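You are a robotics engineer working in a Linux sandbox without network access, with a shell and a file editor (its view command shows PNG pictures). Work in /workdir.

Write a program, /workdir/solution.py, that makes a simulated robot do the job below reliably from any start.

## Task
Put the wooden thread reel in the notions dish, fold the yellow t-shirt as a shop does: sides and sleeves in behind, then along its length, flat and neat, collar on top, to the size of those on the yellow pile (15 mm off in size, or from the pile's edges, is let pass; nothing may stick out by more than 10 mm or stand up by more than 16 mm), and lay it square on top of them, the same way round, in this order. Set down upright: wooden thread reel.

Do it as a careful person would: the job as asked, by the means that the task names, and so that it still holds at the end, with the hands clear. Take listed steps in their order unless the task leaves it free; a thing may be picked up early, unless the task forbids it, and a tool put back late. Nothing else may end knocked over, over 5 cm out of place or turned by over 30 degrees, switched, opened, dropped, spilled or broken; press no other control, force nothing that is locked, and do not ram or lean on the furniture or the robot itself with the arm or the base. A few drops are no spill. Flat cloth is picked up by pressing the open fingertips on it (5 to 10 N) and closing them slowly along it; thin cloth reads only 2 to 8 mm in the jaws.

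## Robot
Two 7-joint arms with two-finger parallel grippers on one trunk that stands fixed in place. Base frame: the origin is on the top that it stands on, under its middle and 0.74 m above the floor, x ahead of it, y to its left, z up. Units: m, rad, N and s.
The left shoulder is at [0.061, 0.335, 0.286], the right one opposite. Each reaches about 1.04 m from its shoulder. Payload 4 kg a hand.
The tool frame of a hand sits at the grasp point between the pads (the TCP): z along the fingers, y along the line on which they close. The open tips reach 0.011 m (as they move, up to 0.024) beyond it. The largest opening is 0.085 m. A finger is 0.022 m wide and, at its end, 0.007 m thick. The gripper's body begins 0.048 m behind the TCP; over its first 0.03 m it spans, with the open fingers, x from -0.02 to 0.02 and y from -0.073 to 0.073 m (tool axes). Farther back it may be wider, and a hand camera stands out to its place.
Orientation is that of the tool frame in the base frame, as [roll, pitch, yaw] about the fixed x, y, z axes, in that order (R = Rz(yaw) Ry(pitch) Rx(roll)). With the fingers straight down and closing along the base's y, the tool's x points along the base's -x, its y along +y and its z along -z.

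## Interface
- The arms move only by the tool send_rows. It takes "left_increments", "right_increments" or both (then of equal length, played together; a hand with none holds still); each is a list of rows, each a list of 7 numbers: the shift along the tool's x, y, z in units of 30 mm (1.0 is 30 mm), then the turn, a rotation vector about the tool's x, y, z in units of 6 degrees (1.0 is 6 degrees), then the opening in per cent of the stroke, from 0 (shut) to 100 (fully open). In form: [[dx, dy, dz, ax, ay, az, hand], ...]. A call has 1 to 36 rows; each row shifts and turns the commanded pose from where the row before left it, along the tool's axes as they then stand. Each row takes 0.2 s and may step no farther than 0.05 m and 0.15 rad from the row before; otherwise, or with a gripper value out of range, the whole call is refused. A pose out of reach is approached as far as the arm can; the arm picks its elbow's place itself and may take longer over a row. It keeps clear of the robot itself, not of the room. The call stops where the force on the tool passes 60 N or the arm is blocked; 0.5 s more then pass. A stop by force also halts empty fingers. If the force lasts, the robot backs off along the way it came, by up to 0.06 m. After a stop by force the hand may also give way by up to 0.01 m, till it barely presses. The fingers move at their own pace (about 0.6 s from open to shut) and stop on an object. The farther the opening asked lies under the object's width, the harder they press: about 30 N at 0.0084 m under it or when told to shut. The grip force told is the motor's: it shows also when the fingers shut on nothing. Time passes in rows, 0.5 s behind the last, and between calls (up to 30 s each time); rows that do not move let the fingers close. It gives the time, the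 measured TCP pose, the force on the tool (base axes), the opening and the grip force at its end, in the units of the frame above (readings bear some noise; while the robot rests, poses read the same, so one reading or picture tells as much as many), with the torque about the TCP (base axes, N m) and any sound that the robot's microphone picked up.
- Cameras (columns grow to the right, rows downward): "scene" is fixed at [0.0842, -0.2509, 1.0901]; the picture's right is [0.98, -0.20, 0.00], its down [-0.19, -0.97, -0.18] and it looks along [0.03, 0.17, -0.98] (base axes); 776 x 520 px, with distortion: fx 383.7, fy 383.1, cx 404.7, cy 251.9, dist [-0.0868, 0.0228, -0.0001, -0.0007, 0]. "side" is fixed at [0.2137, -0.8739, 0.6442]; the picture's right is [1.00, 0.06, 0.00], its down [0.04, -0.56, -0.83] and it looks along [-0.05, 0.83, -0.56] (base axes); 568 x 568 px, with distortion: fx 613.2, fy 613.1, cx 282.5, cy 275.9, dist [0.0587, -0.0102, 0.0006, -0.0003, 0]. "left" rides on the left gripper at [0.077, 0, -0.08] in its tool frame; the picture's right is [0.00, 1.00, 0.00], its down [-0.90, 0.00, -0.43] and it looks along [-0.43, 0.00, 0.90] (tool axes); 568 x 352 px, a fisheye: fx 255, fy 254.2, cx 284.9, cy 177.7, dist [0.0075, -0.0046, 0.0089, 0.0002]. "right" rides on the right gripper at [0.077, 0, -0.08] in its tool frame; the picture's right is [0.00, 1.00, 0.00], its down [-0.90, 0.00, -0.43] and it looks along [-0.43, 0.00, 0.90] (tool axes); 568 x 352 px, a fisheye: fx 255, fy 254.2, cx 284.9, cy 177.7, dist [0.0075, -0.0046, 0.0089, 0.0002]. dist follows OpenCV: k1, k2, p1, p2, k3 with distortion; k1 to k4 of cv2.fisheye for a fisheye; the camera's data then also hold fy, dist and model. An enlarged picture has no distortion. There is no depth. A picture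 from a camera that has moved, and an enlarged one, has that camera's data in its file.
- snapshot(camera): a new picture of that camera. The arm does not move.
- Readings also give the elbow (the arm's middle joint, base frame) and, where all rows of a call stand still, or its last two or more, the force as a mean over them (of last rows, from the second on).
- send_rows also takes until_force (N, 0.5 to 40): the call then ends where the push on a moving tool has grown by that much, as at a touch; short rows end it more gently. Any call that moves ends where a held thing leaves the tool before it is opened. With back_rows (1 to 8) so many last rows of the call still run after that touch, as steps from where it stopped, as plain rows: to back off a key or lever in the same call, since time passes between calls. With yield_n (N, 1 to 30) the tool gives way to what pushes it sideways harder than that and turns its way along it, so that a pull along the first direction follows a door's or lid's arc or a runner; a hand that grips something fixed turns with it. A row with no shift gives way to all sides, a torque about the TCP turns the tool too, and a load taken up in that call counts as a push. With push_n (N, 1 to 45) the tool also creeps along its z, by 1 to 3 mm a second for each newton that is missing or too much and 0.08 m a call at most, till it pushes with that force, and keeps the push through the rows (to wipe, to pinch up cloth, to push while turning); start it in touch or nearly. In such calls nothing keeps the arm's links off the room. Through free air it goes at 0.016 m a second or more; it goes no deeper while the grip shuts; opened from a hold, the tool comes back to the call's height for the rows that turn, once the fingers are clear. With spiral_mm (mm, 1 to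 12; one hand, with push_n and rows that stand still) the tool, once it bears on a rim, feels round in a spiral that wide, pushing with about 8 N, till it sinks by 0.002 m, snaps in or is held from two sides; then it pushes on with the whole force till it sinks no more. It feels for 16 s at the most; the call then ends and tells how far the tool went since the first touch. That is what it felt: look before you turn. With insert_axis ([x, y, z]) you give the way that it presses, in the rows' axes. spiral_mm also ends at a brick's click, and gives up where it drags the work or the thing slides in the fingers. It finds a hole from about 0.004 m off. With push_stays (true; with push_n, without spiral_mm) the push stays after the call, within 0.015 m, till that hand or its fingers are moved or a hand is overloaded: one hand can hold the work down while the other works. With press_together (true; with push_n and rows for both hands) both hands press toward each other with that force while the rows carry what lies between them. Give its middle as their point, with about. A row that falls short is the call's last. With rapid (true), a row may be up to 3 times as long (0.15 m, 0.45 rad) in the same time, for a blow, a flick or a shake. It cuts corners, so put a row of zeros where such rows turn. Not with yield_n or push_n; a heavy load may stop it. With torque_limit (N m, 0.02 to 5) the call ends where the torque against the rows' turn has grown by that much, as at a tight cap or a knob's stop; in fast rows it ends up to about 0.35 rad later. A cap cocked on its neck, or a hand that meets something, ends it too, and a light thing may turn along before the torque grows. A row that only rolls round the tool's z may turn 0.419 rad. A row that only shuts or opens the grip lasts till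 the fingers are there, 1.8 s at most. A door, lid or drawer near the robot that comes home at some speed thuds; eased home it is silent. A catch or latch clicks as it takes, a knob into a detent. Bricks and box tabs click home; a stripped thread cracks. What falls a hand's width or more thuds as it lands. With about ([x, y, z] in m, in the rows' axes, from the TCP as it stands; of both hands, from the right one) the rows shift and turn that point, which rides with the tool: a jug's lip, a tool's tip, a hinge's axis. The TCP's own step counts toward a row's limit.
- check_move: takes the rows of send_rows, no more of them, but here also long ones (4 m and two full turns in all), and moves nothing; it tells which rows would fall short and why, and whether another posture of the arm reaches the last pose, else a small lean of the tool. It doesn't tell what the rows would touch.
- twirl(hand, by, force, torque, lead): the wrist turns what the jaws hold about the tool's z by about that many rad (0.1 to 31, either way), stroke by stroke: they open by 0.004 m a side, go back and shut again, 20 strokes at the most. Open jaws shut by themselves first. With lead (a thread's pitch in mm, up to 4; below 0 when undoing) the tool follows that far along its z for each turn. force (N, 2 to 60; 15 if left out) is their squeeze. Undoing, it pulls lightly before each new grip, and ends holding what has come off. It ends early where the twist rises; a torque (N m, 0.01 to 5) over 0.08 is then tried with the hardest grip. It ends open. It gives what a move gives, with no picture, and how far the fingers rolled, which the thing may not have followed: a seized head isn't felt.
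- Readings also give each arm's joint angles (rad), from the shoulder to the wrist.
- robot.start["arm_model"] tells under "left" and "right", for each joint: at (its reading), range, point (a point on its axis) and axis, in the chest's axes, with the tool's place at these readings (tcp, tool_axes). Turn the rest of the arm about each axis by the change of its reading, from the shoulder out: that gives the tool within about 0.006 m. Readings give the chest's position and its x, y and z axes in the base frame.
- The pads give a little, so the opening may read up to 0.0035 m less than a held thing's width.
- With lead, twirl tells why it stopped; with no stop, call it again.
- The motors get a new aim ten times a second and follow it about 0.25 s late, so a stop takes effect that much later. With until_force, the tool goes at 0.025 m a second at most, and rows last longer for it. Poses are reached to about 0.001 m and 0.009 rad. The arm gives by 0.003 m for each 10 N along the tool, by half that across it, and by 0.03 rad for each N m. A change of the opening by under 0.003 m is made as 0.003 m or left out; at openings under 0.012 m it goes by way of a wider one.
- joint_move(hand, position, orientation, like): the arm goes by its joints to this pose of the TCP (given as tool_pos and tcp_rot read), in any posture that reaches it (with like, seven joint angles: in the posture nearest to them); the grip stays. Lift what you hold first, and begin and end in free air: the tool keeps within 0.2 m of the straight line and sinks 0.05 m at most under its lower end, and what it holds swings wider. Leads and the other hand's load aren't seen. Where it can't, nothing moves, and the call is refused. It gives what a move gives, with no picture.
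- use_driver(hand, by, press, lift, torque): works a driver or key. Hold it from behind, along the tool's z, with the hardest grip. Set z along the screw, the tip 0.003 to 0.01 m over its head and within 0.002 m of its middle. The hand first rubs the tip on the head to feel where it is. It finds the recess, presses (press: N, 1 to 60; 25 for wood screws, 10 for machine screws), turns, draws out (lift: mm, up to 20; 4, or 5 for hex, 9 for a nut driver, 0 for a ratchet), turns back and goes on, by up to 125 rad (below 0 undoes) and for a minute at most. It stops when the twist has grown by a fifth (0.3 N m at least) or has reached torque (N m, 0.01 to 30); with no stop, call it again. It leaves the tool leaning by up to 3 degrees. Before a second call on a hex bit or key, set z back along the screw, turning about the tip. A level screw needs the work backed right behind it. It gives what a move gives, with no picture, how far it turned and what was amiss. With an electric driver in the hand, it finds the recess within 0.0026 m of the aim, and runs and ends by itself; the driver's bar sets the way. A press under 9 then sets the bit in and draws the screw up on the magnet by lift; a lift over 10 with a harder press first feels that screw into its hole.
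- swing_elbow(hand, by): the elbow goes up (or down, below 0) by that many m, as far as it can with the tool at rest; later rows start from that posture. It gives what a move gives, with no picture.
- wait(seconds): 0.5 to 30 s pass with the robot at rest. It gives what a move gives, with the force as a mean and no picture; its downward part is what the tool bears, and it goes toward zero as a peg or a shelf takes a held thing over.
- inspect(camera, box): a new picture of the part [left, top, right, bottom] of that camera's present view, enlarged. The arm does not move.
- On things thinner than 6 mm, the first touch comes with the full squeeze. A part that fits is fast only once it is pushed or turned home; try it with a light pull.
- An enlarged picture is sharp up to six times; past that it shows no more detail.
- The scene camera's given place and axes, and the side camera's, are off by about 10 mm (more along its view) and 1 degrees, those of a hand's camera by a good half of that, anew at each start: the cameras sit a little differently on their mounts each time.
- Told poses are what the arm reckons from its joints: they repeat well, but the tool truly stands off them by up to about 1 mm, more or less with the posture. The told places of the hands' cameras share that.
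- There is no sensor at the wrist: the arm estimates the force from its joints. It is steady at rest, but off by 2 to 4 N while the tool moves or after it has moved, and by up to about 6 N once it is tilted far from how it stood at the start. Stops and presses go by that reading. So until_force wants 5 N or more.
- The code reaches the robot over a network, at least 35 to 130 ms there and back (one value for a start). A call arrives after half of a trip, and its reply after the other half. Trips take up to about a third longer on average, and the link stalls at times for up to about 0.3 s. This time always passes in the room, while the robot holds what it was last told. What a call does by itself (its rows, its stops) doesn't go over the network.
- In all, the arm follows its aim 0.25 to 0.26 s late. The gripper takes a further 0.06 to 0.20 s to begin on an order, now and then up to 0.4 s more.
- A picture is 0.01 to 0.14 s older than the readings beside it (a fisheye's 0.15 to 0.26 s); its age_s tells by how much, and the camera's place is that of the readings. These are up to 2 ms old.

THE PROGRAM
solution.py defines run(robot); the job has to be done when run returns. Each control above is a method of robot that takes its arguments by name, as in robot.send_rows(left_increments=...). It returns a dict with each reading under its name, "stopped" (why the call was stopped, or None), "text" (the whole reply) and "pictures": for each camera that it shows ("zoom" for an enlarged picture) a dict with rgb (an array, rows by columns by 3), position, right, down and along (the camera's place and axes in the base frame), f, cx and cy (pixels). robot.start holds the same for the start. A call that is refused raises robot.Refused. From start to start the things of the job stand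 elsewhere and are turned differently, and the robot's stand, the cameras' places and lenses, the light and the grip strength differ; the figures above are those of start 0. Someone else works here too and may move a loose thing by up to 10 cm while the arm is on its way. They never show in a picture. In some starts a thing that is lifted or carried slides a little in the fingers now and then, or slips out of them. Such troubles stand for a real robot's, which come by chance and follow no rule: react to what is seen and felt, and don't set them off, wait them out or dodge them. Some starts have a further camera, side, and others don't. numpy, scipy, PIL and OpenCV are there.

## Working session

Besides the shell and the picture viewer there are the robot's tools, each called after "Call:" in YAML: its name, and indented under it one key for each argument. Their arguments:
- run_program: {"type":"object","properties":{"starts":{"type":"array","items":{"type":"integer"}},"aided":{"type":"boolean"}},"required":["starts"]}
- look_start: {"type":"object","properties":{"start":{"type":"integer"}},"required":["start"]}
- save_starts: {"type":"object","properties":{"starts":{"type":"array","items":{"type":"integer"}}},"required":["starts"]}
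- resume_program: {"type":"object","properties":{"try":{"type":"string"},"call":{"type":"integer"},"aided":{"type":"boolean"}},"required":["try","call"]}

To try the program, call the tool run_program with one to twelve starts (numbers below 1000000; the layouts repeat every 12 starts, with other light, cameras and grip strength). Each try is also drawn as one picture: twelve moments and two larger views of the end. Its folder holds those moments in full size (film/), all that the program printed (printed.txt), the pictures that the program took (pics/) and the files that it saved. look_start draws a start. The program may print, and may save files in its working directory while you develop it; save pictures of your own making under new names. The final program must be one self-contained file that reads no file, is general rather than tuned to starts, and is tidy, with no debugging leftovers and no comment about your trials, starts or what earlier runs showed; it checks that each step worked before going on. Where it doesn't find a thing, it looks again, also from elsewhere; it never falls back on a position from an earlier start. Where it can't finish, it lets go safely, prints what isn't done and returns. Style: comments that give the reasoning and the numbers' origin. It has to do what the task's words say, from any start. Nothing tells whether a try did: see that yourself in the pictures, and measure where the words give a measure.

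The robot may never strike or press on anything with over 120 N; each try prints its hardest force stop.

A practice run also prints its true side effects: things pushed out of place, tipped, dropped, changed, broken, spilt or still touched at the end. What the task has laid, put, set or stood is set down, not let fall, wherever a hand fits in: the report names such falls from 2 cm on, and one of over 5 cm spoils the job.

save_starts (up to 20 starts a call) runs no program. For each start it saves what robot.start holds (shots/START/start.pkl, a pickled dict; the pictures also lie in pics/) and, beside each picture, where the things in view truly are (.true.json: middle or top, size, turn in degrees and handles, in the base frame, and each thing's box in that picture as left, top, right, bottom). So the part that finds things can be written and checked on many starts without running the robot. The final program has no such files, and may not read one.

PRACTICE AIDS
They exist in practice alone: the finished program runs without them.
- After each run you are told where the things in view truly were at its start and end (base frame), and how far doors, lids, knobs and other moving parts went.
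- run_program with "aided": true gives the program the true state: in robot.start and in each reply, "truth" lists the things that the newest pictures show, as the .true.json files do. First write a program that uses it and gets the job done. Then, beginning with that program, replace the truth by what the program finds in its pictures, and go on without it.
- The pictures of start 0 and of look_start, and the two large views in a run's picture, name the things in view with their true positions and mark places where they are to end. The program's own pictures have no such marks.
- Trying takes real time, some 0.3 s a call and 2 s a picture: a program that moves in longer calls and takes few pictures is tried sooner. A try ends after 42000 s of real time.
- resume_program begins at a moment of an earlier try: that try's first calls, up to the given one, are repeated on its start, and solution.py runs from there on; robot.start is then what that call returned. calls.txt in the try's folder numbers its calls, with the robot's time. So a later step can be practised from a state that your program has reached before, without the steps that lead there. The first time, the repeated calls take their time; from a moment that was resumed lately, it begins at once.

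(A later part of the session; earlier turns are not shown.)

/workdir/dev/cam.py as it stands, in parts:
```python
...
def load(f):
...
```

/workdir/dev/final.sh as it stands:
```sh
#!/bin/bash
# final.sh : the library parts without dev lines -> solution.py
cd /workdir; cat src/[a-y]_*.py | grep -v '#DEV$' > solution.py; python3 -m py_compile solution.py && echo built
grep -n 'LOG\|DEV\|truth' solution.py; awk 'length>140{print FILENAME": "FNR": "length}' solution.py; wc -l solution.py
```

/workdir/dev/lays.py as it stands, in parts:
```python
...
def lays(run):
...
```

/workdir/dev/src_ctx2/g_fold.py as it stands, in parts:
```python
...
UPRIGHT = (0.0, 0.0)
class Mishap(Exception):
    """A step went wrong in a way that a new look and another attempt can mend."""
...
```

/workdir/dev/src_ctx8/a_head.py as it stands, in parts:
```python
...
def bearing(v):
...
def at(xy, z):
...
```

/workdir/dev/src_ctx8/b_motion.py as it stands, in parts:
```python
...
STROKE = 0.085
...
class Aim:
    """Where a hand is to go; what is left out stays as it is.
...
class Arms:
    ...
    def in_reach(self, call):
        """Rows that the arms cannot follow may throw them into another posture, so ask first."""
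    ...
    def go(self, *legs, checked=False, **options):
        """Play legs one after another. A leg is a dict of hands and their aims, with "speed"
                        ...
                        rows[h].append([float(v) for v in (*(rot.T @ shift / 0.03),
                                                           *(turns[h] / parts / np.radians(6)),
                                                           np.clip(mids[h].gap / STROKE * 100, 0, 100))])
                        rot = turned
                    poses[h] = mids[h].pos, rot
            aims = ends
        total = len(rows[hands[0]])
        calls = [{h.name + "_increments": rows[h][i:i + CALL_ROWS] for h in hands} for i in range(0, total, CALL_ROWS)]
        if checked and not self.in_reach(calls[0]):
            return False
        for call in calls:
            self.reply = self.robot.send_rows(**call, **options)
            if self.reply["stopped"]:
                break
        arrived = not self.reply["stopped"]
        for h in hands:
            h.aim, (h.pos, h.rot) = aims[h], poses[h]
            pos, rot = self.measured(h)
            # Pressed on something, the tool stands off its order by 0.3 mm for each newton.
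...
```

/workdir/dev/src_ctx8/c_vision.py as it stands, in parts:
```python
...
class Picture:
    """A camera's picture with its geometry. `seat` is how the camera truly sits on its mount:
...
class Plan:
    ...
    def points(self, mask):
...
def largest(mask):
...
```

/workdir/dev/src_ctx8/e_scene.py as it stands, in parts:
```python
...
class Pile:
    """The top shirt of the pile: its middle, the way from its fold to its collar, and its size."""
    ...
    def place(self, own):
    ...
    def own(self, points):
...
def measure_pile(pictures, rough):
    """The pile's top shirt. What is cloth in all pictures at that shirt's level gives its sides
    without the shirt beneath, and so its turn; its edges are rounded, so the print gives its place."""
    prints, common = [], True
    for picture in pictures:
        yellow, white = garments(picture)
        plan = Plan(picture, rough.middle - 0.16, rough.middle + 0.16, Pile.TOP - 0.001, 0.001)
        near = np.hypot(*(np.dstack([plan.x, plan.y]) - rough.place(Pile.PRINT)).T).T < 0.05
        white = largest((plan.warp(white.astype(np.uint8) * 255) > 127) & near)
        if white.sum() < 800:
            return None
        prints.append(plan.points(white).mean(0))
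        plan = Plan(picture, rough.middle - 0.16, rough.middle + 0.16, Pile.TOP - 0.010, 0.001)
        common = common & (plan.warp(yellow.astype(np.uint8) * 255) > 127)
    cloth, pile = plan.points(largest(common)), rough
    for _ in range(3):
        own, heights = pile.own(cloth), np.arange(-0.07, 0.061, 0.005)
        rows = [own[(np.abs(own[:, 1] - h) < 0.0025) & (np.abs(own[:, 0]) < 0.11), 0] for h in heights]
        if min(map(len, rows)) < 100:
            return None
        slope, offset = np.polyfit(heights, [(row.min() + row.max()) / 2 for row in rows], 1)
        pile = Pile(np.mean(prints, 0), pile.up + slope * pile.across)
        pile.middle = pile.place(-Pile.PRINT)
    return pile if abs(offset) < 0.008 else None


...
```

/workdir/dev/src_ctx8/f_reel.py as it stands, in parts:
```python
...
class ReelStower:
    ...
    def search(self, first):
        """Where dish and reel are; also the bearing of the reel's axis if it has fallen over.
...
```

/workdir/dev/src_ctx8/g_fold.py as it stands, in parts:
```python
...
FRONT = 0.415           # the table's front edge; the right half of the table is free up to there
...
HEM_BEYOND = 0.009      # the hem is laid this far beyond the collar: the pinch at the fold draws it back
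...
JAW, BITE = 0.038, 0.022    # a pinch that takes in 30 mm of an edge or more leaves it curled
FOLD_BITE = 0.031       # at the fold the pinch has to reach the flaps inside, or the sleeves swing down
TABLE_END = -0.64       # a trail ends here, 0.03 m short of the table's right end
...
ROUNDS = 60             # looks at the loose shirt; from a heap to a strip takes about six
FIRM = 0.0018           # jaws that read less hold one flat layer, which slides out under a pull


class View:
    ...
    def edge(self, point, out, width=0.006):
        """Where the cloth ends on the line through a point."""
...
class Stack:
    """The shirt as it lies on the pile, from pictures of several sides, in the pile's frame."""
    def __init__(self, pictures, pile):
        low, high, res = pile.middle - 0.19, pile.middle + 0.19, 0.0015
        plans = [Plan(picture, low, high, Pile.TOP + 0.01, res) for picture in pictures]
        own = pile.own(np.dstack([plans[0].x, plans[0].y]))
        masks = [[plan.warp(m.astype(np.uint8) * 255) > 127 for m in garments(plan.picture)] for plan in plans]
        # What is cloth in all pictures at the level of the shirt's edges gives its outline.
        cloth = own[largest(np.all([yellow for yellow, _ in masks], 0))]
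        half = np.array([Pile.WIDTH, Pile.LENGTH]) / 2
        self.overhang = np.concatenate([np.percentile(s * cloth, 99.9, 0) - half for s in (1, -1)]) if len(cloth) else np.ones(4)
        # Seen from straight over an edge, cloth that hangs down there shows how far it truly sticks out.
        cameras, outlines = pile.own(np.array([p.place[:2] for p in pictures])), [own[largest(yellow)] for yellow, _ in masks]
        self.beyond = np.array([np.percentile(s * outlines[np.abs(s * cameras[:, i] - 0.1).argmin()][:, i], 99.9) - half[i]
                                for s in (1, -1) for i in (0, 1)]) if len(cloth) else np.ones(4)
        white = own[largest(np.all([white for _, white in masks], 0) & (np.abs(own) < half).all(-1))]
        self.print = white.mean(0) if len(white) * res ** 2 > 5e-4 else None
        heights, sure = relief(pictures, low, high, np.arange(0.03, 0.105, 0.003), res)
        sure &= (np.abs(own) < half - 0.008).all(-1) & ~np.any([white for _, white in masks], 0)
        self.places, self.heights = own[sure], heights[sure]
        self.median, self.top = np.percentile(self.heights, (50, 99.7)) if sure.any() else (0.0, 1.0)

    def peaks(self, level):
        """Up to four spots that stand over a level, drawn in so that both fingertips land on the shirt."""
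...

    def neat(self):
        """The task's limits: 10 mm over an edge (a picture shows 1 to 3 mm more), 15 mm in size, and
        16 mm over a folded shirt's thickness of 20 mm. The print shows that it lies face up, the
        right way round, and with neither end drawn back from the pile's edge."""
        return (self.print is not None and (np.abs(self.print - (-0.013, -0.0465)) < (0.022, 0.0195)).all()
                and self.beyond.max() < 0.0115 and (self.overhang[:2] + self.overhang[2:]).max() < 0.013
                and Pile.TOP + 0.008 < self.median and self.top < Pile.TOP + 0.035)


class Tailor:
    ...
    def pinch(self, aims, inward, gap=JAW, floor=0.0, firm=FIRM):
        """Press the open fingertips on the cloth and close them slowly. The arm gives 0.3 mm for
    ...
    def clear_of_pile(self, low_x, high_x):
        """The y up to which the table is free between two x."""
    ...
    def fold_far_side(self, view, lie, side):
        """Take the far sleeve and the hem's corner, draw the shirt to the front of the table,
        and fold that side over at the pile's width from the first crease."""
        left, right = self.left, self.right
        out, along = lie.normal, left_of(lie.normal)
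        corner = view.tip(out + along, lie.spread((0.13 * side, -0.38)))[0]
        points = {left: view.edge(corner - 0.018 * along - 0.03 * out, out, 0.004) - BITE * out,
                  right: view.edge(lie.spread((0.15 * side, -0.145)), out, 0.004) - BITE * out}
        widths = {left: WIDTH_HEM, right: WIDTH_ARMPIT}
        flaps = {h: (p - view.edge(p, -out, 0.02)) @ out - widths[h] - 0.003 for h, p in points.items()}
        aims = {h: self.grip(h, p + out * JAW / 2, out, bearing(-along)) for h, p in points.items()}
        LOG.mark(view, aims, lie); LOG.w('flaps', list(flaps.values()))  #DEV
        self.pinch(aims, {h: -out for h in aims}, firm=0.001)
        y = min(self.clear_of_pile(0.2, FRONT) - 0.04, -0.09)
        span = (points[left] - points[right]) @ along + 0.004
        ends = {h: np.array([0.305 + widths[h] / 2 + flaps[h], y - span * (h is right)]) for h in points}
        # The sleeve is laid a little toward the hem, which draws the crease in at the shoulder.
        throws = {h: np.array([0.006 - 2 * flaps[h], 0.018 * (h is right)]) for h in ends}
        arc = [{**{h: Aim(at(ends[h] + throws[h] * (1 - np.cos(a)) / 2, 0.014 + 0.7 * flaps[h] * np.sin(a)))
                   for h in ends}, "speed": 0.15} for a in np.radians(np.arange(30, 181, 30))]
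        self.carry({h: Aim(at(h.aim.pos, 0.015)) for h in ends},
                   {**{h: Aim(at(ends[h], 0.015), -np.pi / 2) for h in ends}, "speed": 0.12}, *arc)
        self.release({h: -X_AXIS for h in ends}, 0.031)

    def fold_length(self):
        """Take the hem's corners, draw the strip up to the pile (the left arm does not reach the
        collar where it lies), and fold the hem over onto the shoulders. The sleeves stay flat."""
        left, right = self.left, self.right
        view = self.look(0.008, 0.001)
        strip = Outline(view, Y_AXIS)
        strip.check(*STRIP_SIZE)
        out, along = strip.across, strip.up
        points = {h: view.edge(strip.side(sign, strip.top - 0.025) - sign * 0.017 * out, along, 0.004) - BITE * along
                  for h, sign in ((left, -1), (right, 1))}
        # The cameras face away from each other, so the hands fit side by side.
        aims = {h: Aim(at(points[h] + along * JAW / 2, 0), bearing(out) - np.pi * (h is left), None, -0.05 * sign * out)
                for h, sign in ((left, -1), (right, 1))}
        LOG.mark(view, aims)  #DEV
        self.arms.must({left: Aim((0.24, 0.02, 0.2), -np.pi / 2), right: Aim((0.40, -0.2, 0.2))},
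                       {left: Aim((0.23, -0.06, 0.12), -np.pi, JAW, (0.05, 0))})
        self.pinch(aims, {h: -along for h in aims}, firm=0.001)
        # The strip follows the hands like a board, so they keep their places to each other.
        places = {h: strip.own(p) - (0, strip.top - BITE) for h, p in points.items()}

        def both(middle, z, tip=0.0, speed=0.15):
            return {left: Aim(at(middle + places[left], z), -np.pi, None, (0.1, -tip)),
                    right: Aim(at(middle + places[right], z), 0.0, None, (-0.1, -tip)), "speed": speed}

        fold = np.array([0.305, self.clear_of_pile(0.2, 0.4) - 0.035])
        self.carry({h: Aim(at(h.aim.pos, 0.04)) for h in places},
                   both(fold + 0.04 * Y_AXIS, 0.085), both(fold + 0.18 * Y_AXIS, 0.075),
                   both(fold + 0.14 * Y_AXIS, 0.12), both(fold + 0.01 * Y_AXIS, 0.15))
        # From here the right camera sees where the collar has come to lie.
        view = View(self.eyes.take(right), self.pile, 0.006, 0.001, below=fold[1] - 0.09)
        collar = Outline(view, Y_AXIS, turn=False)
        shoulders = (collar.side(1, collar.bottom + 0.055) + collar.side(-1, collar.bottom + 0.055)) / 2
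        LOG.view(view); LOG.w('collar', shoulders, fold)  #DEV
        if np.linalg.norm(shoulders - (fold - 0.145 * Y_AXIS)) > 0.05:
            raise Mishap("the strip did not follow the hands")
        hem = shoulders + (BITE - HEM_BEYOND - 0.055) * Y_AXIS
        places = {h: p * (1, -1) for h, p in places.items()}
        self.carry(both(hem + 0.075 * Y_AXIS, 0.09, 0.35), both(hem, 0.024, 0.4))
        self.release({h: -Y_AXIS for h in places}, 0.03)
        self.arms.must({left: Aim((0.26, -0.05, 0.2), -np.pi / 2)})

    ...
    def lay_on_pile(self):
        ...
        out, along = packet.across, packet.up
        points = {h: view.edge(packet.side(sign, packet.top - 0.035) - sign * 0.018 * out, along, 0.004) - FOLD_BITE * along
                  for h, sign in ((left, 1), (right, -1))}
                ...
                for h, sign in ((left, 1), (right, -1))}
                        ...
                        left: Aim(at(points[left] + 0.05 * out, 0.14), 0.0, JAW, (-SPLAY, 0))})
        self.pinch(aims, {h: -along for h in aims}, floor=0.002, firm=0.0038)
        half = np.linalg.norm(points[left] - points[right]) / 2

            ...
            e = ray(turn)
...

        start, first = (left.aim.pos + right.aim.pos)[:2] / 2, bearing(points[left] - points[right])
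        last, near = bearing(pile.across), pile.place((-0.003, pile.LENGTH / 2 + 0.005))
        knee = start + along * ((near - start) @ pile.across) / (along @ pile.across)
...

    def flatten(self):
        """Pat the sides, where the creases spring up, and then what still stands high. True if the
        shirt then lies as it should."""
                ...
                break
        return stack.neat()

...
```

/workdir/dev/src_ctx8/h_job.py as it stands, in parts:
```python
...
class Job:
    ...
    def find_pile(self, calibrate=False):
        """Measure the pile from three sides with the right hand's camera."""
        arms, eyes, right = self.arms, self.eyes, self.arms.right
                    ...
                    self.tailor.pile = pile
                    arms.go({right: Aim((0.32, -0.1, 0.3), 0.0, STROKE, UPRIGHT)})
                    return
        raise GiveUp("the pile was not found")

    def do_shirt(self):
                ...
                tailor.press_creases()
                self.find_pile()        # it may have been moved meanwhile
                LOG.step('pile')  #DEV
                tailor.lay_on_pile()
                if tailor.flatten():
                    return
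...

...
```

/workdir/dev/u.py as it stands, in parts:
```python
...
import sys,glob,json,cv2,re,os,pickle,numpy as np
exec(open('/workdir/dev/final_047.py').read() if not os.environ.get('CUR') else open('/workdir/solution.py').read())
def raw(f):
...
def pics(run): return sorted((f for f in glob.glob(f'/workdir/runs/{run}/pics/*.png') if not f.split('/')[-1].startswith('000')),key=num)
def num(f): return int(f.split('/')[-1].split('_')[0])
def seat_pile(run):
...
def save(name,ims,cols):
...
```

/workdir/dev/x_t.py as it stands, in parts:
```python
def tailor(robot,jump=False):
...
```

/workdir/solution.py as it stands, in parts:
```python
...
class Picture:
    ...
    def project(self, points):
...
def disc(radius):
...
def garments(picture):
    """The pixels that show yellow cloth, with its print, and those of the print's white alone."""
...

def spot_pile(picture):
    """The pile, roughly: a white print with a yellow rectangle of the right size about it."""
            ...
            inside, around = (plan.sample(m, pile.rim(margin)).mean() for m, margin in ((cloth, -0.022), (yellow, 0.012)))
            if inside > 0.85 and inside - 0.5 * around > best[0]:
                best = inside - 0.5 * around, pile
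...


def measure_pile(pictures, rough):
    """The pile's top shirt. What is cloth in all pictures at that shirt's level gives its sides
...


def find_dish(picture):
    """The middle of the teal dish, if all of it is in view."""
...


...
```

View /workdir/pics/a.png

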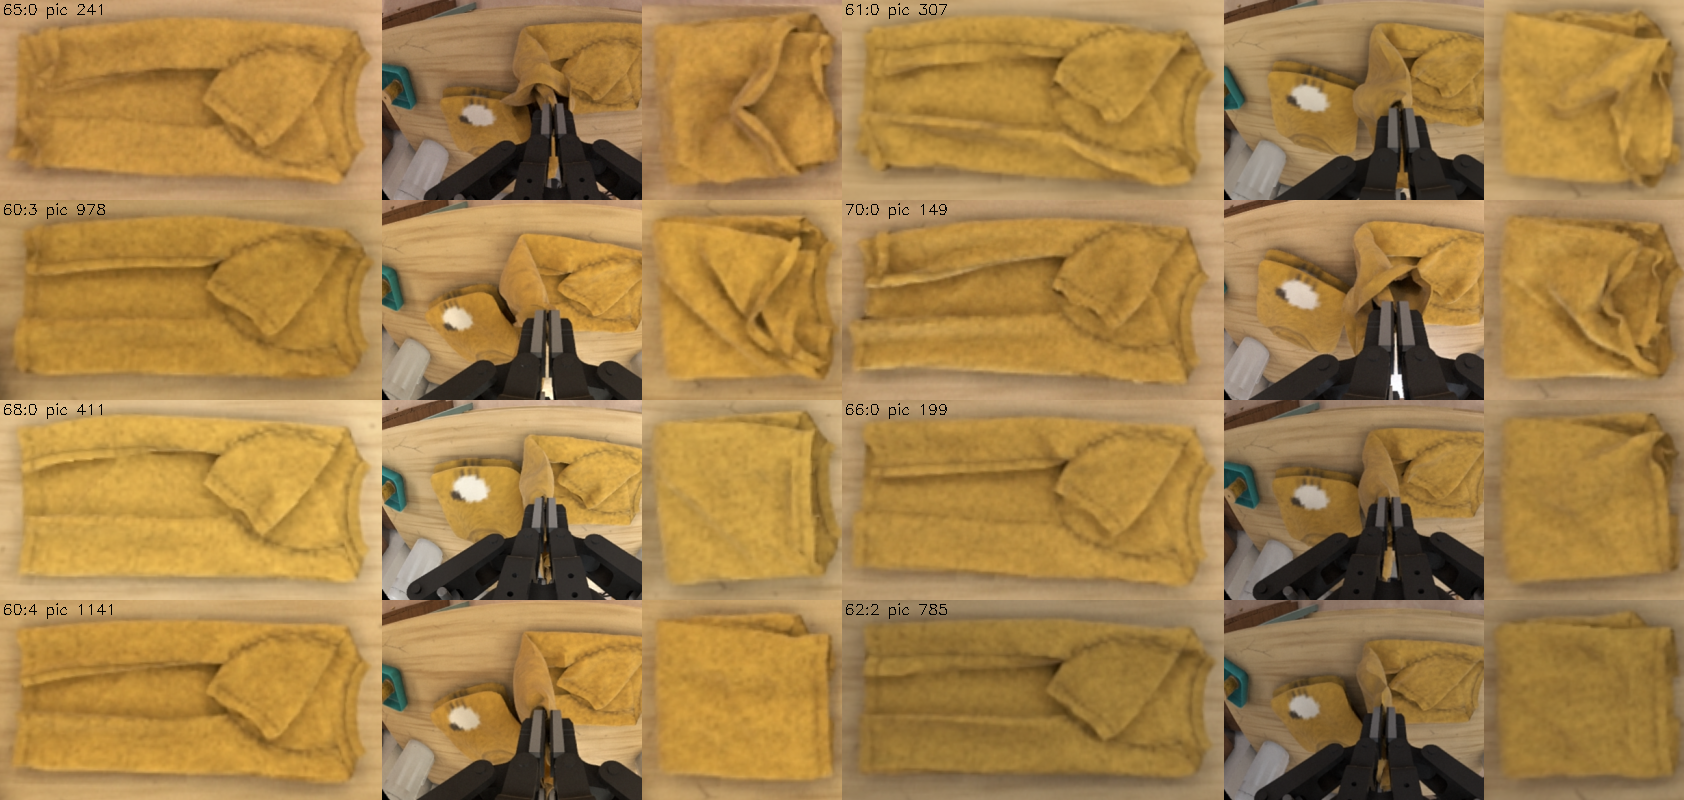

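```bash
cd /workdir; cat > dev/t23.py <<'E'
import glob,re,numpy as np
for r in sorted(glob.glob('/workdir/runs/04[25]_*/log.txt')):
    txt=open(r).read()
    for seg in txt.split('STEP length')[1:]:
        if '\ncollar' not in seg: continue
        a=seg[:seg.index('\ncollar')]; g=lambda s,h:[float(x) for x in re.findall(r'    '+h+r' \[.*gap ([\d.]+)',s)]
        rest=seg[seg.index('\ncollar'):]; after=rest[:rest.index('go',rest.index('gap'))]
        m=re.search(r'N laid.*print \[\s*([-\d.]+)\s+([-\d.]+)',seg); P=re.findall(r'N pats over (\[.*?\]) beyond (\[.*?\]) print \[\s*([-\d.]+)\s+([-\d.]+)',seg)
        f=''
        if 'STEP pile' in seg:
            b=seg[seg.index('STEP pile'):]; b=b[:b.index('N laid')] if 'N laid' in b else ''
            f=([x for x in g(b,'L') if x<15][-2:],[x for x in g(b,'R') if x<15][-2:],'RE' if 'REPINCH' in b else '')
        print(r.split('/')[3],'hem L',g(a,'L')[-2:],g(after,'L')[:1],'R',g(a,'R')[-2:],g(after,'R')[:1],'RE' if 'REPINCH' in a else '','| fold',f,'| print v',P[-1][3] if P else None,P[-1][1] if P else '')
E
python3 dev/t23.py
```

```text
042_start37 hem L [2.3, 2.3] [2.3] R [2.9, 2.3] [2.3]  | fold ([7.2, 6.8], [6.8, 6.0], '') | print v -52. [3. 5. 5. 5.]
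042_start38 hem L [2.7, 2.7] [2.7] R [3.2, 3.2] [2.7]  | fold ([6.4, 4.8], [6.8, 6.0], '') | print v -64. [  7. -10.  15.   7.]
042_start39 hem L [2.3, 2.3] [2.3] R [2.3, 2.1] [2.1]  | fold ([5.2, 4.7], [6.0, 5.7], '') | print v -43. [ 4.  7. 14.  1.]
042_start40 hem L [2.5, 2.5] [2.0] R [3.1, 3.1] [2.8]  | fold ([], [], '') | print v None 
042_start40 hem L [2.5, 2.5] [2.5] R [3.1, 2.8] [2.8]  | fold ([6.4, 5.9], [7.3, 5.9], '') | print v -39. [ 8.  8. -1.  2.]
042_start41 hem L [2.5, 2.5] [2.5] R [3.1, 3.1] [3.1]  | fold ([], [], '') | print v None 
042_start41 hem L [2.5, 2.5] [2.5] R [3.1, 2.8] [2.8]  | fold ([5.9, 5.9], [4.5, 3.9], '') | print v -67. [ 6. -7.  7.  6.]
042_start42 hem L [3.6, 3.3] [3.3] R [3.3, 3.3] [3.3]  | fold ([6.9, 6.3], [5.0, 4.0], '') | print v -54. [6. 2. 5. 1.]
042_start43 hem L [1.7, 1.7] [1.7] R [2.4, 2.4] [1.9]  | fold ([4.8, 4.3], [6.7, 4.3], '') | print v -42. [7. 8. 8. 2.]
042_start45 hem L [3.1, 2.4] [2.4] R [3.1, 2.7] [2.7]  | fold ([6.5, 5.4], [5.1, 4.8], '') | print v -50. [ 2.  3. -2.  2.]
042_start46 hem L [2.3, 2.0] [2.0] R [2.0, 1.7] [1.7]  | fold ([6.9, 6.3], [6.3, 6.3], '') | print v -38. [ 3. 13.  6.  3.]
042_start46 hem L [2.3, 2.0] [2.0] R [3.6, 3.3] [3.3]  | fold ([5.9, 5.3], [5.9, 5.0], '') | print v -50. [7. 4. 9. 3.]
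042_start47 hem L [3.2, 3.2] [3.2] R [3.2, 2.9] [3.2]  | fold ([6.5, 6.5], [6.5, 6.0], '') | print v -49. [ 3.  5. 10.  2.]
045_start48 hem L [1.5, 1.5] [1.5] R [1.5, 1.5] [1.5]  | fold ([6.5, 5.3], [5.3, 4.4], '') | print v -30. [10.  7.  5.  2.]
045_start48 hem L [2.0, 1.5] [1.5] R [1.5, 1.5] [1.5]  | fold ([7.1, 6.5], [6.8, 6.5], '') | print v -26. [13.  5. -2.  2.]
045_start49 hem L [3.2, 2.9] [2.9] R [2.4, 1.9] [1.9]  | fold ([5.3, 5.3], [6.7, 6.5], 'RE') | print v -55. [4. 5. 8. 8.]
045_start51 hem L [3.2, 3.2] [3.2] R [4.0, 3.6] [3.6]  | fold ([5.8, 5.0], [6.8, 6.5], '') | print v -57. [ 3. -1. -2.  1.]
045_start52 hem L [2.2, 2.2] [2.2] R [1.9, 1.9] [1.9]  | fold ([5.2, 5.2], [5.2, 4.8], '') | print v -39. [7. 5. 0. 2.]
045_start53 hem L [2.4, 2.4] [2.4] R [3.3, 3.3] [3.3]  | fold ([6.9, 6.3], [6.0, 5.1], '') | print v -44. [14.  7. -1.  3.]
045_start53 hem L [2.1, 2.1] [2.1] R [2.7, 2.7] [2.7]  | fold ([6.0, 5.7], [5.7, 3.9], '') | print v -53. [5. 4. 3. 3.]
045_start54 hem L [4.1, 3.2] [3.2] R [3.2, 2.7] [2.7]  | fold ([6.8, 6.5], [6.0, 4.8], '') | print v -40. [5. 6. 9. 2.]
045_start55 hem L [2.8, 2.5] [2.5] R [1.9, 1.9] [1.9]  | fold ([6.5, 5.9], [5.6, 5.3], '') | print v -34. [ 4.  8. -2.  1.]
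045_start56 hem L [1.6, 1.6] [1.6] R [3.2, 3.2] [3.2]  | fold ([6.4, 5.2], [6.8, 6.4], '') | print v -40. [15.  6. -3.  2.]
045_start56 hem L [2.4, 2.4] [2.4] R [3.2, 2.8] [2.8]  | fold ([6.4, 6.0], [6.8, 6.4], '') | print v -42. [ 3.  5. -3.  2.]
045_start57 hem L [3.2, 2.9] [2.9] R [3.5, 3.2] [3.2]  | fold ([7.2, 7.2], [6.4, 6.1], '') | print v -51. [3. 4. 4. 4.]
045_start58 hem L [2.4, 2.4] [2.4] R [1.6, 1.6] [1.6]  | fold ([7.2, 7.2], [7.2, 6.8], '') | print v -43. [ 3. 11.  4.  6.]
045_start59 hem L [3.1, 3.1] [3.1] R [3.7, 2.7] [2.7]  | fold ([5.4, 5.1], [7.1, 7.1], '') | print v -61. [ 4. -4.  2.  3.]
```

```bash
cd /workdir
grep -h "^FULL" runs/045_start55/log.txt | tail -1 | cut -c1-900; cat > dev/t24.py <<'E'
import glob,re,ast,numpy as np
for r in sorted(glob.glob('/workdir/runs/04[25]_*/log.txt')):
    L=open(r).read().split('\n'); last=None
    idx=[i for i,l in enumerate(L) if l.startswith('N pats')]
    for i in idx:
        nxt=[l for l in L[i+3:] if l.startswith(('N pats','N laid'))]
        if nxt and nxt[0].startswith('N pats'): continue
        t=ast.literal_eval(L[i+2][5:]); c=np.array(ast.literal_eval(L[i+1][L[i+1].rindex('[['):]))
        m=re.match(r'N pats over (\[.*?\]) beyond (\[.*?\])',L[i])
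        print(r.split('/')[3],m[1],m[2],'size',t.get('size'),'u',c[:,0].min(),c[:,0].max(),'v',c[:,1].min(),c[:,1].max(),'neck z',t['neck'][2])
E
python3 dev/t24.py
```

```text
FULL {'name': 'yellow t-shirt', 'centre': [0.201, 0.103, 0.052], 'corners': [[0.101, 0.175, 0.042], [0.114, 0.01, 0.033], [0.295, 0.037, 0.049], [0.269, 0.197, 0.058]], 'top_z': 0.07, 'own_corners': [[0.12, 0.052, 0.042], [0.125, 0.136, 0.047], [0.191, 0.069, 0.049], [0.146, 0.148, 0.06]], 'lies_open': 0.29, 'neck': [0.095, 0.093, 0.029]}
042_start37 [-6. -6.  5.  5.] [3. 5. 5. 5.] size None u -93 85 v -97 90 neck z 0.042
042_start38 [  6. -15.  15.   6.] [  7. -10.  15.   7.] size None u -105 90 v -101 74 neck z 0.046
042_start39 [ 1. -5. 12. -0.] [ 4.  7. 14.  1.] size None u -88 84 v -88 85 neck z 0.039
042_start40 [ 4. -3. -1. -2.] [ 8.  8. -1.  2.] size None u -86 98 v -91 88 neck z 0.041
042_start41 [ 4. -9.  5.  5.] [ 6. -7.  7.  6.] size None u -97 82 v -101 79 neck z 0.047
042_start42 [ 2. -5.  2.  1.] [6. 2. 5. 1.] size None u -95 95 v -101 77 neck z 0.042
042_start43 [ 7. -3.  6. -3.] [7. 8. 8. 2.] size None u -90 89 v -91 96 neck z 0.033
042_start45 [-2. -9. -2. -2.] [ 2.  3. -2.  2.] size None u -88 88 v -90 87 neck z 0.042
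042_start46 [ 2. -8.  4.  3.] [ 3. 13.  6.  3.] size None u -84 94 v -95 87 neck z 0.035
042_start46 [ 4. -6.  7.  2.] [7. 4. 9. 3.] size None u -85 99 v -94 86 neck z 0.042
042_start47 [-2. -5.  9.  1.] [ 3.  5. 10.  2.] size None u -97 87 v -95 87 neck z 0.042
045_start48 [ 9. -8.  2. -1.] [10.  7.  5.  2.] size None u -83 95 v -93 101 neck z 0.028
045_start48 [ 12. -10.  -2.   1.] [13.  5. -2.  2.] size None u -85 102 v -89 101 neck z 0.025
045_start49 [0. 2. 8. 8.] [4. 5. 8. 8.] size None u -92 83 v -101 81 neck z 0.042
045_start51 [ 1. -5. -3.  1.] [ 3. -1. -2.  1.] size None u -86 82 v -97 79 neck z 0.047
045_start52 [ 5. -8. -2. -1.] [7. 5. 0. 2.] size None u -82 98 v -91 99 neck z 0.033
045_start53 [ 8. -1. -7. -0.] [14.  7. -1.  3.] size None u -81 102 v -92 93 neck z 0.041
045_start53 [-2. -5.  2.  1.] [5. 4. 3. 3.] size None u -84 83 v -97 85 neck z 0.042
045_start54 [ 4. -5.  7. -1.] [5. 6. 9. 2.] size None u -84 90 v -95 93 neck z 0.039
045_start55 [-4. -9. -5. -9.] [ 4.  8. -2.  1.] size None u -80 86 v -87 96 neck z 0.029
045_start56 [15. -7. -3. -4.] [15.  6. -3.  2.] size None u -84 103 v -89 92 neck z 0.036
045_start56 [-1. -6. -5. -4.] [ 3.  5. -3.  2.] size None u -82 87 v -84 90 neck z 0.039
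045_start57 [ 0. -5.  3.  4.] [3. 4. 4. 4.] size None u -88 84 v -101 89 neck z 0.042
045_start58 [ 0. -4.  4.  5.] [ 3. 11.  4.  6.] size None u -86 92 v -99 90 neck z 0.041
045_start59 [ 2. -8.  1. -0.] [ 4. -4.  2.  3.] size None u -95 94 v -99 77 neck z 0.045
```

```bash
cd /workdir; python3 - <<'E'
def sub(f,*pairs):
    s=open(f).read()
    for a,b in pairs:
        assert s.count(a)==1,(f,a,s.count(a))
        s=s.replace(a,b)
    open(f,'w').write(s)
sub('src/b_motion.py',('''        if checked and not self.in_reach(calls[0]):
            return False
''','''        if checked and not self.in_reach(calls[0]):
            raise Mishap("a place is out of reach")
'''))
sub('src/e_scene.py',('''        slope, offset = np.polyfit(heights, [(row.min() + row.max()) / 2 for row in rows], 1)
        pile = Pile(np.mean(prints, 0), pile.up + slope * pile.across)
        pile.middle = pile.place(-Pile.PRINT)
    return pile if abs(offset) < 0.008 else None
''','''        slopes, offsets = np.polyfit(heights, [(row.min(), row.max()) for row in rows], 1)
        own_sides = np.abs(offsets) < np.abs(offsets).min() + 0.012      # a shifted shirt beneath widens one side
        pile = Pile(np.mean(prints, 0), pile.up + slopes[own_sides].mean() * pile.across)
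        pile.middle = pile.place(-Pile.PRINT)
    LOG.w('sides', offsets, slopes)  #DEV
    return pile if abs(np.abs(offsets[own_sides]).mean() - Pile.WIDTH / 2) < 0.008 else None
'''))
sub('src/g_fold.py',
('''FOLD_BITE = 0.031 ''','''HEM_JAW, HEM_BITE = 0.032, 0.025    # the jaws meet 9 mm inside the hem, so they take the layer under the flap too
FOLD_BITE = 0.031 '''),
('''FIRM = 0.0018           # jaws that read less hold one flat layer, which slides out under a pull
''','''FIRM = 0.0018           # jaws that read less hold one flat layer, which slides out under a pull
FIRM_HEM, FIRM_FOLD = 0.0022, 0.0038    # what they read at least with all layers of the hem, and of the fold
'''),
('''        y = min(self.clear_of_pile(0.2, FRONT) - 0.04, -0.09)
''','''        y = min(self.clear_of_pile(0.2, FRONT) - 0.07, -0.09)       # leaves room for a finger between hem and pile
'''),
('''along, 0.004) - BITE * along
''','''along, 0.004) - HEM_BITE * along
'''),
('''        aims = {h: Aim(at(points[h] + along * JAW / 2, 0), bearing(out) - np.pi''','''        aims = {h: Aim(at(points[h] + along * HEM_JAW / 2, 0), bearing(out) - np.pi'''),
('''-np.pi, JAW, (0.05, 0))})
        self.pinch(aims, {h: -along for h in aims}, firm=0.001)
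''','''-np.pi, HEM_JAW, (0.05, 0))})
        self.pinch(aims, {h: -along for h in aims}, HEM_JAW, firm=FIRM_HEM)
'''),
('(0, strip.top - BITE)','(0, strip.top - HEM_BITE)'),
('shoulders + (BITE - HEM_BEYOND','shoulders + (HEM_BITE - HEM_BEYOND'),
('floor=0.002, firm=0.0038)','floor=0.002, firm=FIRM_FOLD)'),
('pile.place((-0.003, pile.LENGTH','pile.place((-0.002, pile.LENGTH'),
('''        cloth = own[largest(np.all([yellow for yellow, _ in masks], 0))]
''','''        common = largest(np.all([yellow for yellow, _ in masks], 0))
        cloth = own[common]
'''),
('''        sure &= (np.abs(own) < half - 0.008).all(-1) & ~np.any''','''        sure &= common & (np.abs(own) < half - 0.008).all(-1) & ~np.any'''),
('''    def neat(self):
''','''    def neat(self, bare):
'''),
('''and with neither end drawn back from the pile's edge."""
        return (self.print is not None and (np.abs(self.print - (-0.013, -0.0465)) < (0.022, 0.0195)).all()
                and self.beyond.max() < 0.0115 and (self.overhang[:2] + self.overhang[2:]).max() < 0.013
''','''and with its collar neither drawn back nor hanging over. What the bare pile
        showed beyond its top shirt does not count."""
        excess = np.where(bare.overhang > 0.006, np.maximum(self.overhang - bare.overhang, 0), self.overhang)
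        return (self.print is not None and (np.abs(self.print - (-0.013, -0.0505)) < (0.022, 0.0155)).all()
                and (self.beyond < np.maximum(bare.beyond + 0.002, 0.0115)).all() and (excess[:2] + excess[2:]).max() < 0.013
'''),
('''    def flatten(self):
''','''    def flatten(self, bare):
'''),
('return stack.neat()','return stack.neat(bare)'))
sub('src/h_job.py',
('''        """Measure the pile from three sides with the right hand's camera."""''','''        """Measure the pile from three sides with the right hand's camera, and give back those pictures."""'''),
('''                    arms.go({right: Aim((0.32, -0.1, 0.3), 0.0, STROKE, UPRIGHT)})
                    return
''','''                    arms.go({right: Aim((0.32, -0.1, 0.3), 0.0, STROKE, UPRIGHT)})
                    return sides
'''),
('''                self.find_pile()        # it may have been moved meanwhile
''','''                bare = Stack(self.find_pile(), tailor.pile)        # it may have been moved meanwhile
'''),
('if tailor.flatten():','if tailor.flatten(bare):'))
E
dev/final.sh; cat > dev/t25.py <<'E'
import os; os.environ['CUR']='1'
exec(open('/workdir/dev/lays.py').read().split("if __na"+"me__")[0])
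mm=lambda a:None if a is None else (np.array(a)*1000).round().astype(int).tolist()
for run in sys.argv[1:]:
    seat,pile=seat_pile(run); F=[f for f in pics(run) if 'right' in f]
    P=np.array([json.load(open(f[:-4]+'.json'))['position'] for f in F]); k=min(range(3,7),key=lambda k:np.linalg.norm(P[k,:2]-pile.place((-0.1,-0.105)))); i=k; n=0
    while i<len(F)-2 and not (run.endswith('71') and n>2):
        if np.abs(P[i:i+3]-P[k:k+3]).max()<0.04:
            T=[Picture(raw(f),seat) for f in F[i:i+3]]; S=Stack(T,pile); n+=1
            if S.median<Pile.TOP+0.007:
                p=measure_pile(T,pile); pile=p or pile; bare=Stack(T,pile)
                print(run[9:],num(F[i]),'pile',p and (mm(p.middle),round(np.degrees(bearing(p.up))%360-90,1)),'bare over',mm(bare.overhang),'beyond',mm(bare.beyond))
            else: print(run[9:],num(F[i]),'   lay',S.neat(bare),'top',round(S.top,4),len(S.heights),len(S.peaks(0.07)))
            i+=3
        else: i+=1
E
(python3 dev/t25.py 047_start60 > /tmp/l1 2>&1 &); python3 dev/t25.py 047_start71 047_start6{1,5,8,9} 047_start70; sleep 5; cat /tmp/l1
```

```text
built
1636 solution.py
71 56 pile ([237, 66], np.float64(62.1)) bare over [-17, -24, -20, -22] beyond [3, -5, -2, 1]
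71 214 pile None bare over [-2, -20, -15, -23] beyond [23, -2, 2, -2]
71 226 pile None bare over [-3, -21, -15, -23] beyond [22, -1, 3, -4]
61 57 pile ([227, 126], np.float64(73.4)) bare over [-16, -24, -19, -20] beyond [3, -8, -3, 0]
61 334 pile ([227, 126], np.float64(73.6)) bare over [-16, -24, -20, -19] beyond [3, -7, -3, 1]
61 368    lay True top 0.0692 10082 0
65 59 pile ([184, 118], np.float64(85.3)) bare over [-14, -22, -21, -17] beyond [4, -9, -3, 2]
65 268 pile ([185, 118], np.float64(85.1)) bare over [-14, -23, -20, -17] beyond [5, -8, -3, 2]
65 302    lay True top 0.0699 9739 0
68 57 pile ([245, 90], np.float64(92.3)) bare over [-15, -24, -21, -16] beyond [3, -10, -3, 2]
68 436 pile ([244, 90], np.float64(92.3)) bare over [-15, -23, -20, -16] beyond [3, -10, -2, 2]
68 470    lay False top 0.0703 9961 1
68 483    lay False top 0.0693 10086 0
69 57 pile ([212, 109], np.float64(66.7)) bare over [-16, -24, -19, -22] beyond [3, -7, -2, 2]
69 174 pile ([212, 109], np.float64(66.8)) bare over [-16, -24, -19, -21] beyond [4, -6, -3, 2]
69 211    lay True top 0.0682 9007 0
70 57 pile ([231, 96], np.float64(61.0)) bare over [-18, -26, -20, -19] beyond [1, -10, -2, -7]
70 177 pile ([231, 95], np.float64(61.3)) bare over [-18, -25, -19, -20] beyond [1, -8, -3, 2]
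70 213    lay False top 0.0659 7424 0
60 57 pile ([193, 59], np.float64(111.5)) bare over [-17, -25, -22, -11] beyond [3, -15, -4, 0]
60 211 pile ([193, 59], np.float64(111.5)) bare over [-17, -24, -22, -11] beyond [3, -14, -3, 1]
60 246    lay True top 0.0696 10374 0
60 259    lay True top 0.0703 10335 2
60 273    lay True top 0.0679 10335 0
60 467 pile ([193, 59], np.float64(111.5)) bare over [-17, -24, -20, -11] beyond [2, -14, -3, 1]
60 499    lay True top 0.0702 9774 2
60 512    lay True top 0.0694 9770 0
60 525    lay True top 0.0698 9912 0
60 780 pile ([194, 63], np.float64(110.6)) bare over [-17, -24, -20, -11] beyond [0, -14, -3, 0]
60 813    lay False top 0.0816 10094 2
60 826    lay True top 0.07 10209 1
60 838    lay True top 0.0702 10203 1
60 1003 pile ([192, 68], np.float64(109.3)) bare over [-18, -24, -20, -12] beyond [-4, -14, -2, 0]
60 1036    lay False top 0.0825 9534 2
60 1049    lay False top 0.0716 9613 2
60 1063    lay False top 0.0719 9660 3
60 1167 pile ([192, 68], np.float64(109.3)) bare over [-17, -24, -20, -11] beyond [-3, -14, -3, 0]
60 1200    lay True top 0.0688 9517 0
```

```bash
cd /workdir; python3 - <<'E'
def sub(f,*pairs):
    s=open(f).read()
    for a,b in pairs:
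        assert s.count(a)==1,(f,a,s.count(a))
        s=s.replace(a,b)
    open(f,'w').write(s)
sub('src/g_fold.py',
('''        common = largest(np.all([yellow for yellow, _ in masks], 0))
        cloth = own[common]
''','''        cloth = own[largest(np.all([yellow for yellow, _ in masks], 0))]
'''),
('''        sure &= common & (np.abs(own) < half - 0.008).all(-1) & ~np.any([white for _, white in masks], 0)
''','''        sure &= (np.abs(own) < half - 0.008).all(-1)
        for picture in pictures:        # a height at which any picture shows no yellow is a false match
            where = picture.project(np.dstack([plans[0].x, plans[0].y, heights])).astype(np.float32)
            sure &= cv2.remap(cv2.erode(garments(picture)[0].astype(np.uint8), disc(2)), where, None, cv2.INTER_NEAREST) > 0
'''),
('''        excess = np.where(bare.overhang > 0.006, np.maximum(self.overhang - bare.overhang, 0), self.overhang)
''','''        wider, longer = self.overhang[:2] + self.overhang[2:]
'''),
('''(excess[:2] + excess[2:]).max() < 0.013''','''max(abs(wider), longer) < 0.013'''))
E
dev/final.sh; cat > dev/t26.py <<'E'
import os; os.environ['CUR']='1'
exec(open('/workdir/dev/lays.py').read().split("if __na"+"me__")[0])
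src=open('/workdir/solution.py').read(); a=src.index('def measure_pile'); exec(src[a:src.index('def find_dish')].replace("    return pile if abs(np","    print(offsets,slopes,np.array([(row.min(), row.max()) for row in rows])[::4].round(3).tolist())\n    return pile if abs(np"))
for run,ns in (('047_start71',(56,214)),('047_start61',(57,)),('047_start60',(57,1167))):
    seat,pile=seat_pile(run); F=[f for f in pics(run) if 'right' in f]
    for n in ns:
        i=[num(f) for f in F].index(n); p=measure_pile([Picture(raw(f),seat) for f in F[i:i+3]],pile); print(run,n,p and (p.middle,np.degrees(bearing(p.up))%360-90))
for n in (813,1036,246):
    i=[num(f) for f in F].index(n); S=Stack([Picture(raw(f),seat) for f in F[i:i+3]],pile); print(n,S.top,len(S.heights),S.peaks(0.07))
run='047_start65'; seat,pile=seat_pile(run); picture=Picture(raw([f for f in pics(run) if num(f)==52][0]))
a=src.index('def spot_pile'); exec(src[a:src.index('def measure_pile')].replace("            if inside > 0.85","            if angle>2.9 and angle<3.2: print(blob.sum()*4e-6,inside,around)\n            if inside > 0.85")); print(spot_pile(picture))
y,w=garments(picture); save('a.png',[picture.rgb,np.dstack([y*255,y*255|w*255,w*255]).astype(np.uint8)],2)
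E
python3 dev/t26.py
```

```text
built
1638 solution.py
[-0.08045128  0.0843738 ] [-0.03479541  0.03479434] [[-0.079, 0.082], [-0.079, 0.082], [-0.079, 0.083], [-0.079, 0.085], [-0.08, 0.086], [-0.082, 0.087], [-0.083, 0.085]]
047_start71 56 (array([0.2372051 , 0.06624263]), np.float64(62.068216945565155))
[-0.07907124  0.10358331] [-7.31410438e-06  2.41349837e-02] [[-0.08, 0.099], [-0.079, 0.101], [-0.078, 0.103], [-0.079, 0.105], [-0.079, 0.107], [-0.079, 0.108], [-0.08, 0.103]]
047_start71 214 None
[-0.08142785  0.08442589] [-0.03550682  0.03551256] [[-0.081, 0.082], [-0.08, 0.082], [-0.08, 0.082], [-0.08, 0.085], [-0.081, 0.086], [-0.083, 0.086], [-0.084, 0.085]]
047_start61 57 (array([0.22681131, 0.12610145]), np.float64(73.43891926058134))
[-0.08087479  0.08423221] [-0.02701466  0.02701466] [[-0.08, 0.083], [-0.08, 0.082], [-0.079, 0.082], [-0.08, 0.085], [-0.081, 0.086], [-0.082, 0.086], [-0.083, 0.085]]
047_start60 57 (array([0.19317435, 0.05898008]), np.float64(111.50785791697643))
[-0.08211651  0.08399173] [-0.03471269  0.04021151] [[-0.082, 0.08], [-0.08, 0.081], [-0.08, 0.083], [-0.082, 0.084], [-0.082, 0.085], [-0.083, 0.085], [-0.084, 0.085]]
047_start60 1167 (array([0.19194375, 0.06820942]), np.float64(109.34370683348925))
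813 0.07218019461631775 9937 [array([-0.06      , -0.02772761])]
1036 0.07284082494676113 9550 [array([0.06      , 0.00388749])]
246 0.0693903343230486 10167 []
0.0018759999999999998 0.0375 0.0
0.0018759999999999998 0.0336792 0.0
0.0018759999999999998 0.022705078 0.0
0.0018759999999999998 0.02281494 0.0
0.0018759999999999998 0.032202147 0.0
0.0018759999999999998 0.034521483 0.0
0.0015199999999999999 0.04609375 0.037109375
0.0015199999999999999 0.050439455 0.025
0.0015199999999999999 0.051257323 0.014453125
0.0015199999999999999 0.06378174 0.0125
0.0015199999999999999 0.066906735 0.0
0.0015199999999999999 0.062719725 0.0
0.002048 0.7501953 0.0
0.002048 0.8048706 0.0
0.002048 0.84104 0.0
0.002048 0.8405762 0.0
0.002048 0.7991699 0.0
0.002048 0.784375 0.0
None
```

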